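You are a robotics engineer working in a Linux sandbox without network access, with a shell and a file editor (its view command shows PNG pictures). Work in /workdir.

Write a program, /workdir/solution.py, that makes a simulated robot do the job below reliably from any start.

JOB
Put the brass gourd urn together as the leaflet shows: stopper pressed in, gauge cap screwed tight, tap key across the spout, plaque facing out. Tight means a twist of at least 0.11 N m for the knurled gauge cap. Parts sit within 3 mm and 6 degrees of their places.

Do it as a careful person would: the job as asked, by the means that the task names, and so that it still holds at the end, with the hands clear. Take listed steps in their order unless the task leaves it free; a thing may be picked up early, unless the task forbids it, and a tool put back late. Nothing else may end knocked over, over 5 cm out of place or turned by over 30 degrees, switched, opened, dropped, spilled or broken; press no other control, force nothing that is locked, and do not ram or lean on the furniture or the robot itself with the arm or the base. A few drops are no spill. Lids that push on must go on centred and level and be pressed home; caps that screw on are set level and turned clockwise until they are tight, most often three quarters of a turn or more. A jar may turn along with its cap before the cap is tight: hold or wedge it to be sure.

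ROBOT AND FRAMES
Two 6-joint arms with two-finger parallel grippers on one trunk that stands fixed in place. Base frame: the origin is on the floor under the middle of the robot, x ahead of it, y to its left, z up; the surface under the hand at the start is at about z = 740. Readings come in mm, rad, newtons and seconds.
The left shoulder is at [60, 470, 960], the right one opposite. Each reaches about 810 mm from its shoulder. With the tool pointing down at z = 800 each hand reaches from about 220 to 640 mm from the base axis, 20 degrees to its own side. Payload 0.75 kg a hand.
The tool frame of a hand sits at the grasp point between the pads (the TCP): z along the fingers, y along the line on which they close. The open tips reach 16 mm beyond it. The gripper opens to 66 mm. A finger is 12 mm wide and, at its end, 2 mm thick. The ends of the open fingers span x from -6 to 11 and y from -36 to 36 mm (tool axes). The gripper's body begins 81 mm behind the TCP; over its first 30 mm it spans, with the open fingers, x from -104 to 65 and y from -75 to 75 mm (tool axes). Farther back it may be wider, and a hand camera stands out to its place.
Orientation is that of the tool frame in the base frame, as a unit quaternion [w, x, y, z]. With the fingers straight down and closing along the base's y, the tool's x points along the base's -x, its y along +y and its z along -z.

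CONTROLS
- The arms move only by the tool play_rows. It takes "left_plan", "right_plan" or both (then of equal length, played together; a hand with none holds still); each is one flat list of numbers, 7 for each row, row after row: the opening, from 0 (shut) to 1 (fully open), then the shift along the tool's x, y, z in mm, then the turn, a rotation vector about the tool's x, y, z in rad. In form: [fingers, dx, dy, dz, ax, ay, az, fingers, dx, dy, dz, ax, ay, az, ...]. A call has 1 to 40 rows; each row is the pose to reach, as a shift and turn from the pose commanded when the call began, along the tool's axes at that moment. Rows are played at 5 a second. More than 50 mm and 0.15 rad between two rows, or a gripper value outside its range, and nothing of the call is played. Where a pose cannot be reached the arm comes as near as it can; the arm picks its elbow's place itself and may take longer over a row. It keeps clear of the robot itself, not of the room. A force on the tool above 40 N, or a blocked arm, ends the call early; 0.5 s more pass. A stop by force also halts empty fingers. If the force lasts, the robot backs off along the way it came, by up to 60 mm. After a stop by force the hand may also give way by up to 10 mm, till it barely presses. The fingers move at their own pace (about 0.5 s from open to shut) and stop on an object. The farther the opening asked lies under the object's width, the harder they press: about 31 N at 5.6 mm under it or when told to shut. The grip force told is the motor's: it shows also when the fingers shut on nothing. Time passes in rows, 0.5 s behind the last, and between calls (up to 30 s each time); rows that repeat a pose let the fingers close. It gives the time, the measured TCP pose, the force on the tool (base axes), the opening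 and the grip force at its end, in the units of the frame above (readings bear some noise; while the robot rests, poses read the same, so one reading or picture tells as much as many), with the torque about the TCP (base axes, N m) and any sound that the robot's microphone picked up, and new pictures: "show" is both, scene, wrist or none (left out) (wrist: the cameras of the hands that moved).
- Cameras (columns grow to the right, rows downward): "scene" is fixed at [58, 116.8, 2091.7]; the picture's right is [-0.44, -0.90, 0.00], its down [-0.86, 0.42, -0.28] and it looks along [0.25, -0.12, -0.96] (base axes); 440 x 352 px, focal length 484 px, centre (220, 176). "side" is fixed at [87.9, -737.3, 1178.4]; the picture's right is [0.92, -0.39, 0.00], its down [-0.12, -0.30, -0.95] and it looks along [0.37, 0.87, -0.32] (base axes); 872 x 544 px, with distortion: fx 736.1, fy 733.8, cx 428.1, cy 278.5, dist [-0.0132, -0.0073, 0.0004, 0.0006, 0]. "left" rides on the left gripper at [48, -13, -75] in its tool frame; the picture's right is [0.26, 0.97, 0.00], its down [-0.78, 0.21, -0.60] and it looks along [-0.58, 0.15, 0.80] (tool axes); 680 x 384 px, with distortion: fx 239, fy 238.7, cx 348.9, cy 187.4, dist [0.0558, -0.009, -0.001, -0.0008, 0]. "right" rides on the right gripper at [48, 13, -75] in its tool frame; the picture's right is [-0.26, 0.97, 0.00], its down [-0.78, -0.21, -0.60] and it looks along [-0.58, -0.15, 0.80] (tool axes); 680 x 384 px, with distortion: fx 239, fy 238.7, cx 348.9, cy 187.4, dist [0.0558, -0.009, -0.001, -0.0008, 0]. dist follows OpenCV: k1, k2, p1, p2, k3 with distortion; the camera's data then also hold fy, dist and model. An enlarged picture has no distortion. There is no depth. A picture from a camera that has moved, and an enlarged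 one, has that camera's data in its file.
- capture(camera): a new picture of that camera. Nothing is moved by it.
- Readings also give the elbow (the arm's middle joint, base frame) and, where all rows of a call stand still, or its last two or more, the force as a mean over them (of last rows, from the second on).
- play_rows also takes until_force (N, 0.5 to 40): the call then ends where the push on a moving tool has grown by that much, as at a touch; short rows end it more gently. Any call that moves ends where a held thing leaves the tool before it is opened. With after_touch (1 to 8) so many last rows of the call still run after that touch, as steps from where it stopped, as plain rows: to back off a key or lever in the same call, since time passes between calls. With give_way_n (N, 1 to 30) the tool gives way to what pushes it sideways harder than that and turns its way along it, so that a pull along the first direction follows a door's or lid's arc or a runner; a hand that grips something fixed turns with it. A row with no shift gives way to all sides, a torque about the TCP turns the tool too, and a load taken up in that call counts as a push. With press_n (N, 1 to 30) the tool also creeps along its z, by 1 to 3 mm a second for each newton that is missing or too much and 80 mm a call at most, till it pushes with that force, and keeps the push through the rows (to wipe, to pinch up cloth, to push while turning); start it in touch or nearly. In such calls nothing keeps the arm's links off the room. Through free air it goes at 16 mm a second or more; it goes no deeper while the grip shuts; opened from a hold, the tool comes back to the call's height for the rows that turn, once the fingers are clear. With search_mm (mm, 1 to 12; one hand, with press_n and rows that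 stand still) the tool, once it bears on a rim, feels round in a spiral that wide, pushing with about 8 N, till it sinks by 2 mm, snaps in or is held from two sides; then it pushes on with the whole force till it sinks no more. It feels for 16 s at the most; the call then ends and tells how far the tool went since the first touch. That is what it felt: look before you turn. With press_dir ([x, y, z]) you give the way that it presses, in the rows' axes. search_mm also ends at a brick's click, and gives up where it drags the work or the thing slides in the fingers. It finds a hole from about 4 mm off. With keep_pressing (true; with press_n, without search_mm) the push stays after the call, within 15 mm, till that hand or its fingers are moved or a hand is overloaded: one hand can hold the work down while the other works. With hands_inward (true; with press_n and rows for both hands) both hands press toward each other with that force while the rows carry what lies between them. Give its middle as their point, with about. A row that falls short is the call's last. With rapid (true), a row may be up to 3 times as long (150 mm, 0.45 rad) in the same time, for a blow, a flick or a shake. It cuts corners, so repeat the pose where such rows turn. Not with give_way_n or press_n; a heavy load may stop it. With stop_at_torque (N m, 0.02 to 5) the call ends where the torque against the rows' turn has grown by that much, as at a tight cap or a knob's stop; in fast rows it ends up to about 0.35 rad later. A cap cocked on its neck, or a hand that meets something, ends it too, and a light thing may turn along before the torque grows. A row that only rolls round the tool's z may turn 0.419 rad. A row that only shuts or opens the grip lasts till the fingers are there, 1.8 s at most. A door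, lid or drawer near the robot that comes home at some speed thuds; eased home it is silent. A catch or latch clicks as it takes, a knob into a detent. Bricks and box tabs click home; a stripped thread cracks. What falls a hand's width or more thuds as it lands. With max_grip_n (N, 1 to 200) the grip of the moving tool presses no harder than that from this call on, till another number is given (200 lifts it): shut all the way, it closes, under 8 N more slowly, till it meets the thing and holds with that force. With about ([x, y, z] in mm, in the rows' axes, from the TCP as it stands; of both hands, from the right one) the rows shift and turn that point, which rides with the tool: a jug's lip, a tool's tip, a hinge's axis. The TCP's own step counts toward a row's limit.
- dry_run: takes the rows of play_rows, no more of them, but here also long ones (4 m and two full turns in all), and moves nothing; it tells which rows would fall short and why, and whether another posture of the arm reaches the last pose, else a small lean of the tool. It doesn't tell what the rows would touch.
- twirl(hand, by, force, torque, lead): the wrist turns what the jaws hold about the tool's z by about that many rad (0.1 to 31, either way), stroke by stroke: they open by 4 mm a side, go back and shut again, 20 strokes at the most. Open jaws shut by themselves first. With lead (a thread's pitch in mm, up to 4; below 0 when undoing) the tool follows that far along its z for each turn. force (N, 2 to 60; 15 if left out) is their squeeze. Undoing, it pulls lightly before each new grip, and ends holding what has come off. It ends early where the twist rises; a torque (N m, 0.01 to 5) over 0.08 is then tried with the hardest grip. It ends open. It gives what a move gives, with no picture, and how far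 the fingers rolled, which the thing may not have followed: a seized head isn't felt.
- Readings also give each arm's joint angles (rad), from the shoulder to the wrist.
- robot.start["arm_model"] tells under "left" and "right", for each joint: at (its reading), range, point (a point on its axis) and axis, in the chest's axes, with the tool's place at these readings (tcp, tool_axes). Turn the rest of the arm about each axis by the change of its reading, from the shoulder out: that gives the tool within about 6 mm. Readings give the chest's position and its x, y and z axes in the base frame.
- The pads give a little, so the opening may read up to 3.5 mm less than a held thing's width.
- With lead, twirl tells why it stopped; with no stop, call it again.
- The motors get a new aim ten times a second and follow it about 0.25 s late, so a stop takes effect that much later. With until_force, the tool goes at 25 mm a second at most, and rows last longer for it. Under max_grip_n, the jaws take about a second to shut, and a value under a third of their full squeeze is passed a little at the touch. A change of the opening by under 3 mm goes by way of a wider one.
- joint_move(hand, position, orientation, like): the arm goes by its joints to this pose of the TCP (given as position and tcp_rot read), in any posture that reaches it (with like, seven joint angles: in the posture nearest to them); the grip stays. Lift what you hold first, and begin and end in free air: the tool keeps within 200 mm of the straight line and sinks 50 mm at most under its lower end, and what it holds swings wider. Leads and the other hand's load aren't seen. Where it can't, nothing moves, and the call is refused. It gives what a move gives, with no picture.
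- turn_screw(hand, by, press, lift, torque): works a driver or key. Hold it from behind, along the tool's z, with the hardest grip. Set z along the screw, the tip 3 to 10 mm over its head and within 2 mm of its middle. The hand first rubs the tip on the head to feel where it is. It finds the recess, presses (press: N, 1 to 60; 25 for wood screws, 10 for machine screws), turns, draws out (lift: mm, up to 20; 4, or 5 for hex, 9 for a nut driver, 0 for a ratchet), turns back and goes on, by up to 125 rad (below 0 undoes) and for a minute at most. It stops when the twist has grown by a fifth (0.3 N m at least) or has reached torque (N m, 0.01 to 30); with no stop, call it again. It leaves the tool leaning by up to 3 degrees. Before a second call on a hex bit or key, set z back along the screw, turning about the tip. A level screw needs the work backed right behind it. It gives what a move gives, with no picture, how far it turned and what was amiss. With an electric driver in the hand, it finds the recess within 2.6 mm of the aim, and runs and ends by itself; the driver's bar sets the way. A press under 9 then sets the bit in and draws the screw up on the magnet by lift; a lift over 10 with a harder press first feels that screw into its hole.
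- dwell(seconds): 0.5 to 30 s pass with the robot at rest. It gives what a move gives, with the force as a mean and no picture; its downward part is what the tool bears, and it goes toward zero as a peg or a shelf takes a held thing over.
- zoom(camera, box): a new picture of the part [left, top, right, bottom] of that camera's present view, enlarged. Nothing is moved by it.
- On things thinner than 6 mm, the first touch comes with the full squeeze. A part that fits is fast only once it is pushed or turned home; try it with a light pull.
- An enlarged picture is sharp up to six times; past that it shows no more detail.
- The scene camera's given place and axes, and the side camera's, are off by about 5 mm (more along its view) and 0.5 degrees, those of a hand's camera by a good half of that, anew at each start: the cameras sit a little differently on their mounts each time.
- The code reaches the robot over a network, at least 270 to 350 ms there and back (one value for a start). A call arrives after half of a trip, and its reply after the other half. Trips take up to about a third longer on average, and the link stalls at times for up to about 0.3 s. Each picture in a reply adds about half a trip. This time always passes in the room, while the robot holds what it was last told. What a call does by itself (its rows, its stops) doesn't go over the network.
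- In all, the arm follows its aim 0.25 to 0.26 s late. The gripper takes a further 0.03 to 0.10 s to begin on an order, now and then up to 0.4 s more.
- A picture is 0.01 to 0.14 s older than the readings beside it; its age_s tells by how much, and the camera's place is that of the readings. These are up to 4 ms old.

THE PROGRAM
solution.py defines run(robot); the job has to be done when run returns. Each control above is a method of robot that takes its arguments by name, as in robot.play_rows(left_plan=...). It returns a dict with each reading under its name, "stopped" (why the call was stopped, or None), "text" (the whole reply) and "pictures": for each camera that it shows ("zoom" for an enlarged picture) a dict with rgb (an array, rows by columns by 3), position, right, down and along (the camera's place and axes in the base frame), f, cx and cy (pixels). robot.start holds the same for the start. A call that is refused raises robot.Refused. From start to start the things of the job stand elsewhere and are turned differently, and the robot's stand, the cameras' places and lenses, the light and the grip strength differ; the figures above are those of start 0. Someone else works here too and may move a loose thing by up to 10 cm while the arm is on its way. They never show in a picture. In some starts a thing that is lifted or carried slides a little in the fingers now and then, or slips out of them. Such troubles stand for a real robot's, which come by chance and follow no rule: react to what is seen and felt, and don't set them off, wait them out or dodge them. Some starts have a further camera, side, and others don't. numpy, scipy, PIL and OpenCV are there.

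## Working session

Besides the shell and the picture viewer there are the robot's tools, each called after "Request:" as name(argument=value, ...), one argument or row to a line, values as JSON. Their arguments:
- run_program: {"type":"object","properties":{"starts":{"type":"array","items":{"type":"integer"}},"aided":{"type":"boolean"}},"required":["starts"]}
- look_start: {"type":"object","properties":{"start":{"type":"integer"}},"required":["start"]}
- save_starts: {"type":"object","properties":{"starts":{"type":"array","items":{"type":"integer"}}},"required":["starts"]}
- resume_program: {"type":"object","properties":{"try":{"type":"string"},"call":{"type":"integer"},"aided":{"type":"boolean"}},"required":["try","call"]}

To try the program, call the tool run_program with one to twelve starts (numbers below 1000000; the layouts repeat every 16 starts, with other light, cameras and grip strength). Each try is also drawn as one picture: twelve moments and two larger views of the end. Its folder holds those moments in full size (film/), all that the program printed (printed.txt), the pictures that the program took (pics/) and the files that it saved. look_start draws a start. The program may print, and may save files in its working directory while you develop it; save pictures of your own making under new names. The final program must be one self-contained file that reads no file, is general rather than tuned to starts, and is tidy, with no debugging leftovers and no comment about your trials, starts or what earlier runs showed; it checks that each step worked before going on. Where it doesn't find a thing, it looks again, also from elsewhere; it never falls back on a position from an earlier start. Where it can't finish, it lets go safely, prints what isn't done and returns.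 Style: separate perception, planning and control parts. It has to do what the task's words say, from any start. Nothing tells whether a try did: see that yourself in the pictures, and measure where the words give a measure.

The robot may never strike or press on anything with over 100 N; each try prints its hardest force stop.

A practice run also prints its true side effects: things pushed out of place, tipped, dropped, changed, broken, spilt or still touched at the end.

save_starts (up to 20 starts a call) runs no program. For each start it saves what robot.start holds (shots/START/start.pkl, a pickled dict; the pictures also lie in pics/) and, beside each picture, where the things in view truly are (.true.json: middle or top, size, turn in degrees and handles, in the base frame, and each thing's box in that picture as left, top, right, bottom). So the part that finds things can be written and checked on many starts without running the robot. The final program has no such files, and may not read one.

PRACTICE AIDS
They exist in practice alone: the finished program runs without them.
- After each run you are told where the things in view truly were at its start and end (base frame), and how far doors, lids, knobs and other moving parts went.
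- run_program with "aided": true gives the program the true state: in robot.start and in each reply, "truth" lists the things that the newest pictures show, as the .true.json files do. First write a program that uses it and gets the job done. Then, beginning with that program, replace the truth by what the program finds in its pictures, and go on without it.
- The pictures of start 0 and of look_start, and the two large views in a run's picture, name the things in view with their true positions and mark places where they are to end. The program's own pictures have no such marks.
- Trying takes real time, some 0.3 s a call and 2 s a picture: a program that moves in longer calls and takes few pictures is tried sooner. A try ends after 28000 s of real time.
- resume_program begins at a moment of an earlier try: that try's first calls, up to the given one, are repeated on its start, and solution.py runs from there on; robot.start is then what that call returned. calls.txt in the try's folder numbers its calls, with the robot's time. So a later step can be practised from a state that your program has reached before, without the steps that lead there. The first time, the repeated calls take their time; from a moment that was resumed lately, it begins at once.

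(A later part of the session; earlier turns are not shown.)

Request:
run_program(
  starts=[216,218,219,221],
  aided=true,
)

```text
start 216: the program ran to its end; ended at 1130 s after 671 calls; force stops 0; side effects: none; picture: runs/046_start216/film.png
truly, at the start (base frame, mm): brass gourd urn middle [438.0, -30.0, 814.0], turned -81.0 degrees; riser stem middle [538.0, 186.0, 822.0], turned -116.0 degrees; herb basket middle [454.0, 144.0, 767.0], turned -102.0 degrees; spreader disc middle [352.0, 189.0, 748.0], turned 34.0 degrees; brass dome middle [527.0, -231.0, 792.0], turned 90.0 degrees; tap key middle [284.0, -125.0, 767.0], turned -90.0 degrees; sight tube middle [284.0, -225.0, 789.0], turned 90.0 degrees; red tea plaque middle [284.0, 60.0, 766.0], turned -90.0 degrees; brass stopper middle [426.0, -233.0, 759.0], turned -50.0 degrees; knurled gauge cap middle [358.0, -192.0, 758.0], turned -170.0 degrees; yellow packet middle [324.0, 305.0, 749.0], turned -86.0 degrees; green packet middle [409.0, 305.0, 749.0], turned -90.0 degrees; blue packet middle [494.0, 305.0, 749.0], turned -94.0 degrees; orange tin middle [579.0, 310.0, 749.0], turned -90.0 degrees; red gift box right front ear middle [339.0, 404.0, 741.0], turned to -0.0 degrees (shut 90.0, open 0.0); red gift box right side middle [434.0, 404.0, 741.0], turned to 0.0 degrees (shut 90.0, open 0.0)
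truly, at the end (base frame, mm): brass gourd urn middle [455.0, -44.0, 814.0], turned -71.0 degrees; riser stem middle [481.0, -30.0, 852.0], turned -136.0 degrees; herb basket middle [481.0, -29.0, 882.0], turned -134.0 degrees; spreader disc middle [481.0, -31.0, 918.0], turned -18.0 degrees; brass dome middle [481.0, -29.0, 928.0], turned 33.0 degrees; tap key middle [388.0, -61.0, 807.0], turned -71.0 degrees; sight tube middle [511.0, -120.0, 835.0], turned -176.0 degrees; red tea plaque middle [390.0, 14.0, 774.0], turned -116.0 degrees; brass stopper middle [481.0, -29.0, 990.0], turned -92.0 degrees; knurled gauge cap middle [512.0, -119.0, 869.0], turned -170.0 degrees; red gift box right front ear middle [339.0, 404.0, 741.0], turned to -0.0 degrees (shut 90.0, open 0.0); red gift box inner wall middle [285.0, 530.0, 741.0], turned to -0.0 degrees (shut 90.0, open 0.0); red gift box wall top middle [313.0, 530.0, 741.0], turned to -0.0 degrees (shut 90.0, open 0.0); yellow packet middle [324.0, 305.0, 749.0], turned -86.0 degrees; red gift box front wall middle [341.0, 530.0, 741.0], turned to -0.0 degrees (shut 90.0, open 0.0); red gift box right side middle [434.0, 404.0, 741.0], turned to 0.0 degrees (shut 90.0, open 0.0)
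truly, parts that move: red gift box right front ear turns from 90 (shut) to 0 (open) degrees: -0 at the start, -0 to -0 on the way, -0 at the end; red gift box right side turns from 90 (shut) to 0 (open) degrees: 0 at the start, 0 to 0 on the way, 0 at the end; red gift box inner wall turns from 90 (shut) to 0 (open) degrees: -0 at the start, -0 to -0 on the way, -0 at the end; red gift box wall top turns from 90 (shut) to 0 (open) degrees: -0 at the start, -0 to -0 on the way, -0 at the end; red gift box front wall turns from 90 (shut) to 0 (open) degrees: -0 at the start, -0 to -0 on the way, -0 at the end; red gift box right back ear turns from 90 (shut) to 0 (open) degrees: 0 at the start, 0 to 0 on the way, 0 at the end
The urn is put together.

start 218: the program ran to its end; ended at 1326 s after 741 calls; force stops 0; side effects: none; picture: runs/046_start218/film.png
truly, at the start (base frame, mm): brass gourd urn middle [436.0, -81.0, 814.0], turned -90.0 degrees; riser stem middle [506.0, 81.0, 822.0], turned -78.0 degrees; herb basket middle [405.0, 71.0, 767.0], turned 14.0 degrees; spreader disc middle [306.0, 98.0, 748.0], turned -73.0 degrees; brass dome middle [433.0, -266.0, 792.0], turned -69.0 degrees; tap key middle [284.0, -175.0, 767.0], turned -90.0 degrees; sight tube middle [284.0, -275.0, 789.0], turned 90.0 degrees; red tea plaque middle [284.0, 10.0, 766.0], turned -90.0 degrees; brass stopper middle [600.0, -123.0, 759.0], turned -40.0 degrees; knurled gauge cap middle [337.0, -314.0, 758.0], turned -140.0 degrees; yellow packet middle [324.0, 255.0, 749.0], turned -86.0 degrees; green packet middle [409.0, 255.0, 749.0], turned -90.0 degrees; blue packet middle [494.0, 255.0, 749.0], turned -94.0 degrees
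truly, at the end (base frame, mm): brass gourd urn middle [448.0, -147.0, 814.0], turned -123.0 degrees; riser stem middle [477.0, -156.0, 852.0], turned 169.0 degrees; herb basket middle [476.0, -156.0, 882.0], turned 54.0 degrees; spreader disc middle [477.0, -156.0, 918.0], turned -83.0 degrees; brass dome middle [475.0, -157.0, 928.0], turned -71.0 degrees; tap key middle [393.0, -103.0, 807.0], turned -122.0 degrees; sight tube middle [424.0, -237.0, 835.0], turned 177.0 degrees; red tea plaque middle [456.0, -60.0, 774.0], turned -168.0 degrees; brass stopper middle [475.0, -157.0, 990.0], turned -25.0 degrees; knurled gauge cap middle [423.0, -238.0, 869.0], turned 162.0 degrees; red gift box inner wall middle [285.0, 480.0, 741.0], turned to -0.0 degrees (shut 90.0, open 0.0); red gift box wall top middle [313.0, 480.0, 741.0], turned to -0.0 degrees (shut 90.0, open 0.0); red gift box front wall middle [341.0, 480.0, 741.0], turned to -0.0 degrees (shut 90.0, open 0.0); red gift box right front ear middle [339.0, 354.0, 741.0], turned to -0.0 degrees (shut 90.0, open 0.0); yellow packet middle [324.0, 255.0, 749.0], turned -86.0 degrees; red gift box middle [434.0, 480.0, 741.0], turned -90.0 degrees
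truly, parts that move: red gift box inner wall turns from 90 (shut) to 0 (open) degrees: -0 at the start, -0 to -0 on the way, -0 at the end; red gift box wall top turns from 90 (shut) to 0 (open) degrees: -0 at the start, -0 to -0 on the way, -0 at the end; red gift box front wall turns from 90 (shut) to 0 (open) degrees: -0 at the start, -0 to -0 on the way, -0 at the end; red gift box right front ear turns from 90 (shut) to 0 (open) degrees: -0 at the start, -0 to -0 on the way, -0 at the end; red gift box right side turns from 90 (shut) to 0 (open) degrees: 0 at the start, 0 to 0 on the way, 0 at the end; red gift box right back ear turns from 90 (shut) to 0 (open) degrees: 0 at the start, 0 to 0 on the way, 0 at the end
The urn is put together.

start 219: the program ran to its end; ended at 1196 s after 698 calls; force stops 0; side effects: none; picture: runs/046_start219/film.png
truly, at the start (base frame, mm): brass gourd urn middle [465.0, 18.0, 814.0], turned 180.0 degrees; riser stem middle [554.0, 221.0, 822.0], turned -26.0 degrees; herb basket middle [469.0, 226.0, 767.0], turned 52.0 degrees; spreader disc middle [375.0, 218.0, 748.0], turned 120.0 degrees; brass dome middle [570.0, -162.0, 792.0], turned -85.0 degrees; tap key middle [284.0, -75.0, 767.0], turned -90.0 degrees; sight tube middle [284.0, -175.0, 789.0], turned 90.0 degrees; red tea plaque middle [284.0, 110.0, 766.0], turned -90.0 degrees; brass stopper middle [437.0, -125.0, 759.0], turned 74.0 degrees; knurled gauge cap middle [356.0, -184.0, 758.0], turned -146.0 degrees; yellow packet middle [324.0, 355.0, 749.0], turned -86.0 degrees; green packet middle [409.0, 355.0, 749.0], turned -90.0 degrees; blue packet middle [494.0, 355.0, 749.0], turned -94.0 degrees; gourd urn leaflet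 middle [756.0, 46.0, 873.0], turned -94.0 degrees; orange tin middle [579.0, 360.0, 749.0], turned -90.0 degrees; red gift box right front ear middle [339.0, 454.0, 741.0], turned to -0.0 degrees (shut 90.0, open 0.0)
truly, at the end (base frame, mm): brass gourd urn middle [419.0, 7.0, 814.0], turned -148.0 degrees; riser stem middle [440.0, -15.0, 852.0], turned -64.0 degrees; herb basket middle [440.0, -15.0, 882.0], turned 41.0 degrees; spreader disc middle [441.0, -15.0, 918.0], turned 96.0 degrees; brass dome middle [439.0, -14.0, 928.0], turned 23.0 degrees; tap key middle [387.0, 69.0, 807.0], turned -148.0 degrees; sight tube middle [358.0, -64.0, 835.0], turned -79.0 degrees; red tea plaque middle [462.0, 83.0, 774.0], turned 167.0 degrees; brass stopper middle [439.0, -14.0, 990.0], turned 74.0 degrees; knurled gauge cap middle [357.0, -65.0, 869.0], turned 84.0 degrees; yellow packet middle [324.0, 355.0, 749.0], turned -86.0 degrees; red gift box right front ear middle [339.0, 454.0, 741.0], turned to -0.0 degrees (shut 90.0, open 0.0); green packet middle [409.0, 355.0, 749.0], turned -90.0 degrees; red gift box inner wall middle [285.0, 580.0, 741.0], turned to -0.0 degrees (shut 90.0, open 0.0); red gift box wall top middle [313.0, 580.0, 741.0], turned to -0.0 degrees (shut 90.0, open 0.0); red gift box right side middle [434.0, 454.0, 741.0], turned to 0.0 degrees (shut 90.0, open 0.0)
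truly, parts that move: red gift box right front ear turns from 90 (shut) to 0 (open) degrees: -0 at the start, -0 to -0 on the way, -0 at the end; red gift box inner wall turns from 90 (shut) to 0 (open) degrees: -0 at the start, -0 to -0 on the way, -0 at the end; red gift box wall top turns from 90 (shut) to 0 (open) degrees: -0 at the start, -0 to -0 on the way, -0 at the end; red gift box right side turns from 90 (shut) to 0 (open) degrees: 0 at the start, 0 to 0 on the way, 0 at the end; red gift box right back ear turns from 90 (shut) to 0 (open) degrees: 0 at the start, 0 to 0 on the way, 0 at the end; red gift box right lid wing turns from 90 (shut) to 0 (open) degrees: 0 at the start, 0 to 0 on the way, 0 at the end
The urn is put together.

start 221: the program ran to its end; ended at 1379 s after 859 calls; force stops 0; side effects: none; picture: runs/046_start221/film.png
truly, at the start (base frame, mm): brass gourd urn middle [428.0, 3.0, 814.0], turned -93.0 degrees; riser stem middle [326.0, 193.0, 822.0], turned -138.0 degrees; herb basket middle [464.0, 164.0, 767.0], turned 155.0 degrees; spreader disc middle [421.0, 265.0, 748.0], turned -71.0 degrees; brass dome middle [480.0, -179.0, 792.0], turned -180.0 degrees; tap key middle [284.0, -75.0, 767.0], turned -90.0 degrees; sight tube middle [284.0, -175.0, 789.0], turned 90.0 degrees; red tea plaque middle [284.0, 110.0, 766.0], turned -90.0 degrees; brass stopper middle [592.0, -42.0, 759.0], turned -72.0 degrees; knurled gauge cap middle [384.0, -205.0, 758.0], turned -45.0 degrees; yellow packet middle [324.0, 355.0, 749.0], turned -86.0 degrees; green packet middle [409.0, 355.0, 749.0], turned -90.0 degrees; blue packet middle [494.0, 355.0, 749.0], turned -94.0 degrees; orange tin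 middle [579.0, 360.0, 749.0], turned -90.0 degrees; red gift box right front ear middle [339.0, 454.0, 741.0], turned to -0.0 degrees (shut 90.0, open 0.0); gourd urn leaflet middle [774.0, -15.0, 873.0], turned -94.0 degrees
truly, at the end (base frame, mm): brass gourd urn middle [434.0, -16.0, 814.0], turned -116.0 degrees; riser stem middle [464.0, -23.0, 852.0], turned 156.0 degrees; herb basket middle [464.0, -23.0, 882.0], turned 118.0 degrees; spreader disc middle [464.0, -23.0, 918.0], turned -147.0 degrees; brass dome middle [463.0, -23.0, 928.0], turned -171.0 degrees; tap key middle [374.0, 19.0, 807.0], turned -115.0 degrees; sight tube middle [422.0, -109.0, 835.0], turned 2.0 degrees; red tea plaque middle [430.0, 71.0, 774.0], turned -161.0 degrees; brass stopper middle [463.0, -23.0, 990.0], turned -104.0 degrees; knurled gauge cap middle [421.0, -109.0, 869.0], turned -113.0 degrees; yellow packet middle [324.0, 355.0, 749.0], turned -86.0 degrees; red gift box right front ear middle [339.0, 454.0, 741.0], turned to -0.0 degrees (shut 90.0, open 0.0); green packet middle [409.0, 355.0, 749.0], turned -90.0 degrees; red gift box right side middle [434.0, 454.0, 741.0], turned to 0.0 degrees (shut 90.0, open 0.0); red gift box inner wall middle [285.0, 580.0, 741.0], turned to -0.0 degrees (shut 90.0, open 0.0); red gift box wall top middle [313.0, 580.0, 741.0], turned to -0.0 degrees (shut 90.0, open 0.0)
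truly, parts that move: red gift box right front ear turns from 90 (shut) to 0 (open) degrees: -0 at the start, -0 to -0 on the way, -0 at the end; red gift box inner wall turns from 90 (shut) to 0 (open) degrees: -0 at the start, -0 to -0 on the way, -0 at the end; red gift box wall top turns from 90 (shut) to 0 (open) degrees: -0 at the start, -0 to -0 on the way, -0 at the end; red gift box right side turns from 90 (shut) to 0 (open) degrees: 0 at the start, 0 to 0 on the way, 0 at the end; red gift box right back ear turns from 90 (shut) to 0 (open) degrees: 0 at the start, 0 to 0 on the way, 0 at the end
Setback: the dome does not go in
Setback: stopped in row 10 (right hand): the held thing left the tool; the commanded pose is now the measured one
The urn is put together.
```

```bash
cd /workdir; ls runs | tail -8; cat lo.sh; ./lo.sh 46_221 | head -120
```

```text
044_start209
044_start210
044_start211
045_start208
046_start216
046_start218
046_start219
046_start221
#!/bin/bash
# very short outline
f=/workdir/runs/$(printf %03d $((10#${1%_*})))_start${1#*_}/log.txt
grep -v -E "^ *[0-9]+ +(look|sink|OTHER|lowered|release|insert|fetch|calibrate|wring|settle|read_plaque|press|above|free_hands|survey|EXTRA|find urn True|screw_cap|tow (left|right)|STOPPED)" $f | python3 -c "
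import sys,re
out=[];last=None
for l in sys.stdin:
    l=re.sub(r' +',' ',l).strip(); l=re.sub(r' seat\[.*','',l) if 'DONE' in l else l
    l=re.sub(r' \|.*?(\[)',r' \1',l,count=1) if 'weigh' in l else l
    l=l.replace(' turn0','').replace('pick ','').replace('Setback','').replace('.0,',',').replace('.0]',']').replace('array','').replace('left','L').replace('right','R').replace('tilt','t').replace(' is not where it should be',' ?')
    k=l.split()[1] if len(l.split())>1 else ''
    if k=='weigh' and last=='weigh': out.pop()
    last=k; out.append(l[:110])
print('|'.join(out))"
31 stem L q0.97 t28|98 DONE stem|98 basket L q1.00 t28|153 DONE basket|153 disc L q1.00 t32|197 DONE disc|197 dome R q0.97 t32|311 !! ('the dome does not go in')|315 regain R|317 weigh 47 s0.87 l1 h-40 [456. 5. 997.] true ([459, 1, 995], 1)|401 DONE dome|401 stopper R q0.64 t38|436 DONE stopper|440 plaque turned round|440 key R q0.80 t28|477 DONE key|477 tube R q0.94 t32|544 DONE tube|544 cap R q0.91 t32|716 !! Stopped('stopped in row 10 (R hand): the held thing L the tool; the commanded pose is now the measured |789 DONE cap|789 plaque L q0.49 t28|831 DONE plaque|831 review|831 inspect dome|844 inspect key|857 leave|859 end sim 1379.2 real 1421 setbacks 2 L []
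```

```bash
cd /workdir; cat lg.sh; ./lg.sh 46_221 197 405 | cut -c1-200
```

```text
#!/bin/bash
# lg.sh RUN_START from to : compact log;  lg.sh RUN_START : outline only
f=/workdir/runs/$(printf %03d $((10#${1%_*})))_start${1#*_}/log.txt
if [ -z "$2" ]; then grep -v -E "^ *[0-9]+ +(look|sink|OTHER|lowered|release|insert|fetch|calibrate|wring|settle|read_plaque|press)" $f | sed -E 's/ +/ /g; s/^ //; s/ turn0//; s/pick //; s/Setback//' | cut -c1-${W:-140} | paste -s -d'|'
else awk -v a=$2 -v b=${3:-99999} '$1+0>=a && $1+0<=b' $f | sed -E 's/ +/ /g; s/^ //' | cut -c1-${W:-150}; fi
197 OTHER urn.71 basket.48 disc.75 dH0.0 seat[1.5 1.5 0.2][0 0] e[0.4 -0.5 0.7]
197 DONE disc seat[1.5 1.5 0.2][0 0] e[0.4 -0.5 0.7]
197 fetch dome
197 pick dome right q0.97 tilt32 turn0
202 look dome.84 dH1.9
203 OTHER urn.68 dome- basket.41 disc.47 stopper.94 dH0.6
206 look dome.85 dH0.4
210 look dome.74 stopper.92 dH0.1
213 look dome.71 stopper.90 dH0.4 in[1 0 1] t33/0
214 OTHER urn.68 dome- basket.49 disc.50 stopper.93 dH0.2 in[1 0 1] t33/0
214 insert right dome
216 look urn- dome.80 dH0.0 seat[1.3 0.9 83.9][0 0] in[1 0 1] t33/0 e[-2.1 -1.4 -0.1]
217 OTHER urn- dome.87 disc.55 dH0.8 seat[-1.9 3.1 84.8][0 0] in[1 0 1] t33/0 e[-0.9 1.4 0.8]
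219 look urn- dome.79 dH0.0 seat[0.3 0.8 62.2][0 0] in[1 0 1] t33/0 e[0. 1.2 1.1]
220 OTHER urn- dome.90 disc.58 dH0.2 seat[-0.3 0.5 61.9][-1 0] in[1 0 1] t33/0 e[-0.2 1.8 0.9]
222 sink 9:-3.7 5:-3.6 -1:-2.2
223 look urn- dome.80 dH0.0 seat[-0.3 0.9 51.1][0 0] in[1 0 1] t33/0 e[-0.8 1.7 1.1]
224 OTHER urn.71 dome.91 disc.55 dH0.1 seat[-0.6 0.7 51.][0 0] in[1 0 1] t33/0 e[-0.9 2.1 1.]
224 lowered -3.0
228 sink 27:-1.8 20:-3.2 13:-2.6 8:-3.2 -2:-2.3
229 look urn- dome.78 dH0.0 seat[1.1 0.8 21.7][-1 0] in[1 0 1] t33/0 e[-1. 1.5 0.7]
230 OTHER urn.66 dome.90 dH0.1 seat[0.7 0.4 21.8][-1 0] in[1 0 1] t33/0 e[-1.3 2.9 0.8]
231 sink 4:-1.9 -1:-1.2
232 look urn- dome.78 dH0.0 seat[0.4 1. 16.3][0 0] in[1 0 1] t33/0 e[-1. 2.1 1.3]
233 OTHER urn.66 dome.92 dH0.1 seat[-0. 0.9 16.3][0 0] in[1 0 1] t33/0 e[-1.1 2.5 1.3]
233 lowered -1.7
234 look urn- dome.77 dH0.0 seat[-0.1 0.8 16.4][0 0] in[1 0 1] t33/0 e[-1.2 2.6 1.4]
235 OTHER urn.65 dome.92 dH0.0 seat[-0.2 0.7 16.5][0 0] in[1 0 1] t33/0 e[-1.3 2.7 1.4]
243 sink 8:-0.5 7:-0.9 7:0.2 7:0.1
244 look urn- dome.76! dH0.0 seat[-0.4 1.6 12.5][0 1] in[1 0 1] t35/-0 e[-0.9 3.1 0.5]
245 OTHER urn.63 dome.84 dH0.0 seat[-0.6 1.4 12.6][0 1] in[1 0 1] t35/-0 e[-1.1 3.2 0.6]
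245 lowered 5.6
247 look urn- dome.77 dH0.1 seat[0.6 1.2 20.1][0 1] in[1 0 1] t35/-0 e[-1.6 2.8 1.]
248 OTHER urn.66 dome.90 dH0.0 seat[-0.1 1.5 20.2][0 1] in[1 0 1] t34/-0 e[-1.4 3.4 1.2]
251 look urn- dome.77 dH0.0 seat[0.1 1.5 17.1][0 1] in[1 0 1] t34/-0 e[-1.4 3.2 1.1]
252 OTHER urn.68 dome.92 dH0.0 seat[0. 1.6 17.][0 1] in[1 0 1] t34/-0 e[-1.4 3.2 1.]
259 sink 10:-2.2 7:-0.2 1:-1.5 0:-0.9
260 look urn- dome.77 dH0.0 seat[-2.2 -1.3 5.9][0 1] in[1 0 1] t34/-0 e[-1.2 3.4 0.9]
261 OTHER urn.67 dome.90 dH0.0 seat[-2.2 -1.9 5.7][0 1] in[1 0 1] t34/-0 e[-1.7 3.5 0.7]
261 lowered -1.3
264 sink 8:-0.4 5:-1.6 4:0.2 4:-1.1
265 look urn- dome.78 dH0.0 seat[-3.1 -0.8 1.9][1 1] in[1 0 1] t35/-0 e[-0.9 3.7 0.9]
266 OTHER urn.70 dome.89 dH0.0 seat[-3. -0.9 2.][0 1] in[1 0 1] t35/-0 e[-1. 3.7 1.]
266 lowered 2.0
268 look urn- dome.77 dH0.0 seat[-1. -1.1 17.4][-1 1] in[1 0 1] t34/-0 e[-1.7 2.7 1.4]
269 OTHER urn.67 dome.90 dH0.0 seat[-1.9 -0.2 17.7][0 1] in[1 0 1] t34/-0 e[-1. 3.3 1.7]
273 sink 11:-1.6 7:-2.0 -1:-1.6
274 look urn- dome.77 dH0.0 seat[-2.4 -0.4 4.9][0 1] in[1 0 1] t34/-0 e[-1.2 3.5 1.9]
275 OTHER urn.64 dome.91 dH0.0 seat[-2.4 -1.1 4.4][0 1] in[1 0 1] t34/-0 e[-1.7 3.6 1.4]
275 lowered -2.6
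278 sink 7:-1.3 4:-0.5 4:0.5 4:-0.1
279 look urn- dome.77 dH0.0 seat[-3.4 -0.7 1.6][0 1] in[1 0 1] t34/-0 e[-1. 3.1 0.6]
280 OTHER urn.74 dome.89 dH0.1 seat[-3.3 -0.6 1.8][0 1] in[1 0 1] t34/-0 e[-0.8 3. 0.8]
280 lowered 1.8
282 look urn- dome.78 dH0.0 seat[-3. -1.7 18.8][0 1] in[1 0 1] t34/-0 e[-2.4 3.4 1.8]
283 OTHER urn.68 dome.91 dH0.0 seat[-3.6 -1. 18.7][0 1] in[1 0 1] t34/-0 e[-1.9 3.9 1.7]
288 look urn- dome.78 dH0.0 seat[-0.1 2.9 17.8][0 1] in[1 0 1] t34/-0 e[-1. 3.1 0.8]
289 OTHER urn.69 dome.91 dH0.0 seat[-0.3 3. 17.8][0 1] in[1 0 1] t34/-0 e[-1.9 3.3 0.8]
293 sink 10:-1.6 8:-2.3 7:-0.5 7:-0.0
294 look urn- dome.77 dH0.0 seat[-3. 5.2 12.5][1 0] in[1 0 1] t34/-0 e[-0.3 3.7 1.5]
295 OTHER urn.65 dome.86 dH0.0 seat[-2. 3.8 12.4][1 1] in[1 0 1] t34/-0 e[-1.3 4.1 1.4]
295 lowered 5.4
297 look urn- dome.77 dH0.0 seat[-0.4 3.7 18.6][0 1] in[1 0 1] t34/-0 e[-1.9 3.4 1.6]
298 OTHER urn.69 dome.91 dH0.0 seat[-1.1 4.2 18.7][0 1] in[1 0 1] t34/-0 e[-1.3 3.9 0.7]
302 look urn- dome.77 dH0.0 seat[2.1 0.5 16.2][0 0] in[1 0 1] t34/-0 e[-1.3 3.8 1.2]
303 OTHER urn.68 dome.92 dH0.0 seat[2.1 0.2 16.1][0 0] in[1 0 1] t34/-0 e[-1.6 3.7 1.1]
308 sink 11:-2.2 9:-2.6 7:-1.8 8:-0.1
309 look urn- dome.77 dH0.0 seat[1.2 2.9 13.1][2 -1] in[1 0 1] t34/-0 e[-1.1 4.2 1.1]
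310 OTHER urn.64 dome.83 dH0.0 seat[2. 2.1 12.8][1 -1] in[1 0 1] t34/-0 e[-1.6 3.7 0.8]
310 lowered 5.8
311 !! Setback('the dome does not go in')
311 free_hands
315 regain right
316 weigh 21 s0.81 l1 h-22 | 21 s0.81 l1 h-25 | 20 s0.78 l1 h-27 | -1 s0.00 l84 h37 [455.2 4.6 996.4] true ([459.0, 0.0, 995.0], 1)
317 weigh 47 s0.87 l1 h-40 | 47 s0.87 l1 h-40 | 45 s0.87 l1 h-40 | -3 s0.30 l84 h37 [456. 5. 997.] true ([459.0, 1.0, 995.0], 1)
317 survey
334 above urn.72 rack.89 stand.88 leaflet.80! stopper.68 cap.90
334 insert right dome
336 look urn- dome.80 dH0.0 seat[0.5 3.7 84.5][1 -1] in[1 0 1] t35/-1 e[-1.7 1.9 0.5]
337 OTHER urn- dome.91 disc.55 dH0.2 seat[0.1 3.7 84.6][1 -1] in[1 0 1] t35/-1 e[-1.7 2.3 0.6]
341 look urn- dome.78 dH0.0 seat[0.2 1.5 63.8][0 0] in[1 0 1] t35/-1 e[-2.5 2.9 0.8]
342 OTHER urn- dome.92 disc.66 dH0.1 seat[0.1 2.2 64.1][0 0] in[1 0 1] t35/-1 e[-1.9 3.1 1.1]
346 sink 10:-1.0 5:-0.3 -2:-0.9
347 look urn- dome.79 dH0.0 seat[1.3 1.2 50.4][0 0] in[1 0 1] t35/-1 e[-1.9 3.1 1.4]
348 OTHER urn.71 dome.91 disc.59 dH0.4 seat[0.8 1.2 50.3][0 0] in[1 0 1] t35/-1 e[-2. 3.5 1.2]
348 lowered -3.8
352 sink 26:-0.8 18:-1.1 13:-0.9 7:-1.3 0:-0.9
353 look urn- dome.77 dH0.0 seat[-1. 0.9 23.9][0 0] in[1 0 1] t35/-1 e[-1.4 3.2 0.9]
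354 OTHER urn.69 dome.91 dH0.1 seat[-1.2 0.5 23.8][0 0] in[1 0 1] t35/-1 e[-1.8 3.3 0.8]
355 sink 6:-0.8 -0:-0.8
356 look urn- dome.77 dH0.0 seat[0.5 1.1 17.8][0 0] in[1 0 1] t35/-1 e[-2.1 2.7 0.8]
357 OTHER urn.68 dome.90 dH0.0 seat[0.2 1.1 17.8][0 0] in[1 0 1] t35/-1 e[-2.1 2.9 0.8]
357 lowered -0.2
358 look urn- dome.76 dH0.0 seat[0.3 1.2 17.9][0 0] in[1 0 1] t35/-1 e[-2. 3.8 0.9]
359 OTHER urn.68 dome.90 dH0.0 seat[0.2 1.1 17.9][0 0] in[1 0 1] t35/-1 e[-2.1 3.9 0.9]
365 sink 12:-1.4 8:-0.3 8:-0.6 7:-0.1 7:0.4
366 look urn- dome.75! dH0.0 seat[-0.2 0.2 12.7][1 0] in[1 0 1] t38/-1 e[-2.4 3.3 0.7]
367 OTHER urn.63 dome.83 dH0.2 seat[-0.4 0.4 12.7][1 0] in[1 0 1] t38/-1 e[-1.2 3.5 0.6]
367 lowered 5.7
369 look urn- dome.76 dH0.1 seat[2. 0.4 15.3][0 1] in[1 0 1] t37/-1 e[-2.5 3.2 1.3]
370 OTHER urn.66 dome.92 dH0.0 seat[0.9 1.4 15.4][0 1] in[1 0 1] t37/-1 e[-1.9 3.9 1.4]
374 sink 10:-0.8 7:-0.3 7:-0.3 7:0.5
375 look urn- dome.71 dH0.1 seat[-1.7 2.6 12.2][2 0] in[1 0 1] t37/-1 e[-0.5 4.2 1.2]
376 OTHER urn.64 dome.83 dH0.1 seat[-1.1 1.1 12.][1 1] in[1 0 1] t37/-1 e[-1.4 3.8 1.]
376 lowered 5.0
378 look urn- dome.73 dH0.0 seat[1.1 -1.6 16.3][0 1] in[1 0 1] t37/-1 e[-2.3 2.8 1.3]
379 OTHER urn.67 dome.92 dH0.0 seat[-0. -1.1 16.2][1 1] in[1 0 1] t37/-1 e[-1.9 3.5 1.2]
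383 look urn- dome.78 dH0.0 seat[-0.6 0.5 16.4][0 0] in[1 0 1] t37/-1 e[-1.7 3.6 1.4]
384 OTHER urn.65 dome.91 dH0.0 seat[-0.9 0.7 16.4][0 0] in[1 0 1] t37/-1 e[-1.5 3.8 1.4]
390 sink 12:-0.8 8:-0.5 0:-1.0
391 look urn- dome.75 dH0.0 seat[-2.8 -1.8 5.6][0 0] in[1 0 1] t37/-2 e[-1.9 3.5 1.6]
392 OTHER urn.65 dome.91 dH0.1 seat[-3. -2. 5.7][1 0] in[1 0 1] t37/-2 e[-2. 3.7 1.7]
392 lowered -1.3
395 sink 8:-0.8 4:-1.7 5:-0.1 4:0.1
396 look urn- dome.74! dH0.0 seat[-4.2 -2. 1.5][1 0] in[1 0 1] t39/-2 e[-1.5 3.6 1.5]
397 OTHER urn.77 dome.87 dH0.2 seat[-3.8 -1.7 1.4][1 0] in[1 0 1] t39/-2 e[-1.2 3.3 1.4]
397 lowered 1.4
397 release right
400 look urn- dome.85 dH3.1 seat[0.1 -0. 0.1][0 0] e[-0.4 -0.1 0.1]
401 OTHER urn.72 dome.81 dH0.5 seat[-0.2 0.1 0.1][0 0] e[-0.2 0.4 0.1]
401 DONE dome seat[-0.2 0.1 0.1][0 0] e[-0.2 0.4 0.1]
401 fetch stopper
401 pick stopper right q0.64 tilt38 turn0
404 look urn- stopper.89 dH2.5
405 OTHER urn.66 dome.70 stopper.93 dH2.1
```

```bash
cd /workdir; cat src/j_job.py
```

```text
# ======================================================================
# The job: what to do next, from what is seen
# ======================================================================

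MOST_SETBACKS, MOST_TRIES, MOST_TOWS = 30, 12, 10
CONVINCING = 15.0       # the rating at which a guess is taken for true


class GiveUp(Exception):
    """The job cannot be finished."""


class Job(Handling):
    def __init__(self, robot):
        super().__init__(robot)
        self.troubles = Setback, Stopped, robot.Refused, ValueError     # the last: a picture that makes no sense
        self.setbacks, self.shaken = 0, False
        self.started = self.calibrated = False
        self.towing, self.tows, self.urn_placed = Towing(self.eyes), 0, False
        self.snapped, self.reviewed, self.done = False, False, []
        self.tries = dict.fromkeys(PARTS, 0)

    # ---------------------------------------------------------------- taking stock

    def begin(self):
        for hand, arm in self.arms.items():
            up = hand.kinematics.solve(raised(hand.pose, max(1060 - hand.pose[2, 3], 0)), slack=0.1)
            arm.travel([q for q in (up, hand.kinematics.solve(rest_pose(hand))) if q is not None])
            arm.reset_aim()
        self.started = True

    def survey(self):
        """Looks at all things from above, and searches for those that are not where they were."""
        for hand in self.arms:
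            self.rest(hand)
        view = self.eyes.from_above()
        for thing in filter(self.eyes.is_loose, self.eyes.known()):
            if max(thing.doubts, thing.denials) > 1:
                thing.known = False
            elif thing.parent is self.eyes.table or thing.doubts:
                shows = self.eyes.check(view, thing)
                thing.known = bool(shows) or shows is None and not thing.doubts
        for name in LOOKS:
            if not self.things[name].known and not (self.calibrated and name in PARTS):
                self.eyes.find_again(view, name)
        self.eyes.note_clutter(view)
        self.urn_placed, self.urn.doubts = False, 0
        for thing in self.missing():
            self.search(thing, view)
            self.eyes.note_clutter(view)

    def missing(self):
        """The things that are needed and whose place is not known."""
        parents = [thing.parent.name for thing in self.things.values() if isinstance(thing.parent, Thing)]
        needed = {"urn", *PARTS, *parents}
        return [self.things[name] for name in LOOKS if name in needed and not self.things[name].known]

    def search(self, thing, view):
        """Looks closely wherever the view from above hints at the thing, then in its homes, then all over the table."""
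        last, tilts = thing.middle(), PARTS[thing.name].rests if thing.name in PARTS else (0,)
        if self.follow_up(thing, self.eyes.guesses(view, thing.name, TABLE_AREA, tilts), tilts):
            return
        for parent, T in self.eyes.homes(thing):
            self.eyes.housed(thing, parent, T)
            if self.inspect(thing):
                return
        for spot in sorted(table_grid(130, (290, 690, -330, 400)), key=lambda spot: np.linalg.norm(spot - last)):
            for hand, T in itertools.islice(self.planner.vantages(spot, 330), 2):
                self.go(hand, T)
                view = self.eyes.from_hand(hand, spot + 130 * np.vstack([np.eye(3)[:2], -np.eye(3)[:2]]))
                if self.follow_up(thing, self.eyes.guesses(view, thing.name, around(spot, 100), tilts)[:3], tilts):
                    return
        raise GiveUp(f"the {thing.name} is nowhere to be seen")

    def follow_up(self, thing, guesses, tilts):
        """Checks the likeliest few places of the guesses from close by, until the thing is found at one."""
        middles = np.array([apply(guess.pose, thing.shape.centre) for guess in guesses])
        ratings = np.array([guess.rating - 0.25 for guess in guesses])
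        return bool(guesses) and any(self.identify(thing, guesses[k].pose, tilts)
                                     for k in distinct_best(ratings, middles, 30, 4))

    def identify(self, thing, T, tilts):
        """Looks from several sides whether the thing is about at T, and how it lies; tells whether it is."""
        self.eyes.stand(thing, T, 5, 5)
        middle, rivals, sightings, thing.doubts = thing.middle(), [], 0, 2
        ball = middle + (thing.shape.radius + 15) * np.vstack([np.eye(3), -np.eye(3)])
        for hand, vantage in itertools.islice(self.planner.vantages(middle, 130 + 1.5 * thing.shape.radius), 7):
            self.go(hand, vantage)
            view = self.eyes.from_hand(hand, ball)
            self.eyes.measure(view, without=thing)
            if not sightings:
                nearby = self.eyes.guesses(view, thing.name, around(middle, 25 + 0.7 * thing.shape.radius), tilts)
                rivals = [Guess(T)] + [Guess(guess.pose) for guess in nearby[:8]]
            sightings += self.eyes.weigh(view, thing, rivals)
            best = rivals[0]
            lead = best.rating - max((rival.rating for rival in rivals if rival.differs(best, thing.shape)), default=0)
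            if sightings > 1 and best.rating < 3 or sightings > 2 and best.rating > CONVINCING and lead > 6:
                break
        if not rivals or rivals[0].rating < CONVINCING:
            self.eyes.mislaid(thing)
            return False
        self.eyes.stand(thing, rivals[0].pose, 3, 4, fallen=thing.name in PARTS)
        self.eyes.check(view, thing)
        return True

    def calibrate(self):
        """Shows each hand's camera the table from some sides, which tells how its arm and it are really set."""
        for hand in self.arms:
            self.eyes.look(hand)
            middle = self.urn.pose[:3, 3] + 70 * UP
            for turn, tilt in ((-25, 42), (25, 18)):
                toward = middle - hand.kinematics.shoulder
                T = self.planner.vantage(hand, middle, np.arctan2(toward[1], toward[0]) + turn * DEG, tilt * DEG, 330)
                if T is not None:
                    self.go(hand, T)
                    self.eyes.look(hand)
        self.calibrated = True

    def read_plaque(self):
        """Looks at the plaque's faces until it is clear which bears the text and, if it stands, which way up."""
        plaque = self.things["plaque"]
        normal = heading(plaque.pose) + np.pi / 2
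        for aside, tilt, hand, face in itertools.product((35, -35, 55, -55, 0), (25, 10, 40), self.arms, (0, np.pi)):
            if self.eyes.lettering.min() >= 1 or abs(plaque.pose[2, 2]) < 0.7:
                return
            T = self.planner.vantage(hand, plaque.middle(), normal + face + aside * DEG, tilt * DEG, 170)
            if T is not None:
                self.go(hand, T)
                self.see(hand, plaque)

    def inspect(self, thing, presumed=False):
        """Measures a part in its seat or holder from several sides; tells whether it is there.
        Where the looks do not decide that, it is as `presumed`."""
        parent, sightings = thing.parent, []
        for hand, T in self.planner.vantages(apply(thing.pose, (0, 0, thing.shape.high[2])), 190):
            self.go(hand, T)
            if self.eyes.look(hand, [parent], parent.cloud()) == [False]:
                parent.doubts += 1
                raise Setback(f"the {parent.name} is not where it should be")
            sightings += [shows for shows in self.eyes.look(hand, [thing], thing.cloud()) if shows is not None]
            if len(sightings) == 3:
                break
        if 2 * sum(sightings) + presumed <= len(sightings):
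            self.eyes.mislaid(thing)
        thing.doubts = 0
        return thing.known

    def free_hands(self):
        """After a setback: finds out what the hands still hold, and takes them clear."""
        for hand, arm in self.arms.items():
            arm.wait()
            if hand.held and hand.opening < hand.grip.width - 7:
                arm.jaws(hand.grip.opening)
                self.eyes.lost(hand)
            elif not hand.held and arm.jaw_aim == 0:
                arm.jaws(hand.opening + 16)
            hand.strain()
        for hand in self.arms:
            for _ in range(7):
                if self.planner.is_clear(hand):
                    break
                self.lift(hand, 25)
            if hand.held and hand.held.doubts:
                self.regain(hand)

    def seated(self, part):
        """Whether the part stands in its seat, if not yet pressed or screwed home."""
        thing = self.things[part.name]
        off = inverse(part.seat) @ thing.local
        middle = apply(off, thing.shape.centre) - thing.shape.centre
        turn = 0 if thing.shape.round else wrap(heading(off), np.pi if part.name == "key" else 2 * np.pi)
        return (thing.parent is self.urn and np.linalg.norm(middle[:2]) < 2.4 and middle[2] < part.proud + 2
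                and np.hypot(lean(off), turn) < 4.8 * DEG)

    # ---------------------------------------------------------------- steps

    def parts_left(self):
        return [part for part in PARTS.values() if part.name not in self.done]

    def place_urn(self, part):
        """Tows the urn if the hands cannot fit the part as it stands. Those round its belly are judged together."""
        parts = self.parts_left() if part.seat[:2, 3].any() else [part]
        if PARTS["plaque"] in parts:
            self.read_plaque()
        tow = self.towing.plan(parts) if self.tows < MOST_TOWS else None
        self.urn_placed = tow is None
        if tow:
            self.tows += 1
            self.tow(*tow)
            self.survey()

    def fetch(self, part):
        """Takes the part up so that it can be fitted, or stands it where that will be possible."""
        self.tries[part.name] += 1
        if self.tries[part.name] > MOST_TRIES:
            raise GiveUp(f"the {part.name} cannot be fitted")
        hold = self.planner.hold_to_fit(part)
        if hold.quality < WORKABLE and self.tries[part.name] < MOST_TRIES - 2:
            quality, first, spot = self.planner.detour(part)
            if quality > hold.quality + 0.1:
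                self.pick(part, first)
                self.urn_placed = False
                return self.set_aside(first.hand, spot)
        if hold.hand is None:
            raise Setback(f"no hand can fit the {part.name}")
        self.pick(part, hold)

    def fit(self, hand, part):
        self.arms[hand].heard = ""
        self.insert(hand, part)
        if part.name == "stopper":
            self.snapped = self.press(hand)
        elif part.name == "cap":
            self.screwed = 0.0
        self.release(hand, in_urn=True)

    def finish(self, part):
        """Checks a part that has been put in, and screws it home if it is the cap. One that is amiss is fitted anew."""
        thing = self.things[part.name]
        if thing.doubts or not self.seated(part):
            self.eyes.seat(thing, thing.pose, sure=False)
            if not self.inspect(thing):
                return
        if not self.seated(part) or part.name == "stopper" and not self.snapped and self.height_of(part) > 0.8:
            self.fetch(part)
        elif part.name != "cap" or self.screw_cap():
            self.done.append(part.name)
            thing.mishaps, self.urn_placed, self.reviewed = [], False, False
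            if part.name == "stopper":
                thing.hand_to(self.things["dome"])
        elif self.height_of(part) > part.proud - 0.7:
            self.fetch(part)
        else:
            raise Setback("the cap does not come tight")

    def review(self):
        """Looks once more at the parts that sit loose on the outside: a later step may have disturbed them."""
        for name in [name for name in self.done[:-1] if name in ("dome", "key", "plaque")]:
            thing = self.things[name]
            self.eyes.seat(thing, thing.pose, sure=False)
            if not (self.inspect(thing, presumed=True) and self.seated(PARTS[name])):
                print(f"The {name} is out of place.")
                self.done.remove(name)
        self.reviewed = True

    def put_down(self, hand):
        """Sets what the hand holds on the table, upright if it can."""
        part = PARTS[hand.held.name]
        for tilt in part.rests:
            for T in self.planner.stations(part.name, tilt):
                if self.planner.way_in(hand, loose(part), hand.grip, T) is not None:
                    return self.set_aside(hand, T)
        raise Setback(f"there is no place for the {part.name}")

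    def advance(self):
        """Does the next step."""
        part, holder = next(iter(self.parts_left()), None), next((hand for hand in self.arms if hand.held), None)
        if not self.started:
            self.begin()
        elif self.shaken:
            self.free_hands()
            self.survey()
            self.shaken = False
        elif self.missing() or not holder and self.eyes.astray():
            self.survey()
        elif not self.calibrated:
            self.calibrate()
        elif part is None:
            self.review()
        elif holder and (self.misfits > 1 or self.planner.way_in(holder, part, holder.grip, self.seat(part)) is None):
            self.put_down(holder)
        elif holder:
            self.fit(holder, part)
        elif not self.urn_placed:
            self.place_urn(part)
        elif self.things[part.name].parent is self.urn:
            self.finish(part)
        else:
            self.fetch(part)

    def leave(self):
        """Stands down what the hands may hold, and takes them away."""
        for _ in range(3):
            try:
                if self.shaken:
                    self.free_hands()
                for hand in sorted(self.arms, key=lambda hand: not hand.held):
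                    if hand.held:
                        self.put_down(hand)
                    self.rest(hand)
                return
            except self.troubles:
                self.shaken = True

    def work(self):
        while (self.parts_left() or not self.reviewed) and self.setbacks < MOST_SETBACKS:
            try:
                self.advance()
            except self.troubles as trouble:
                print("Setback:", trouble)
                self.setbacks, self.shaken, self.planner.whim = self.setbacks + 1, True, 0.25
            except GiveUp as reason:
                print("Giving up:", reason)
                break
        self.leave()
        left = [part.name for part in self.parts_left()] or ["the last check"] * (not self.reviewed)
        print("Not done: " + ", ".join(left) if left else "The urn is put together.")


def run(robot):
    Job(robot).work()
```

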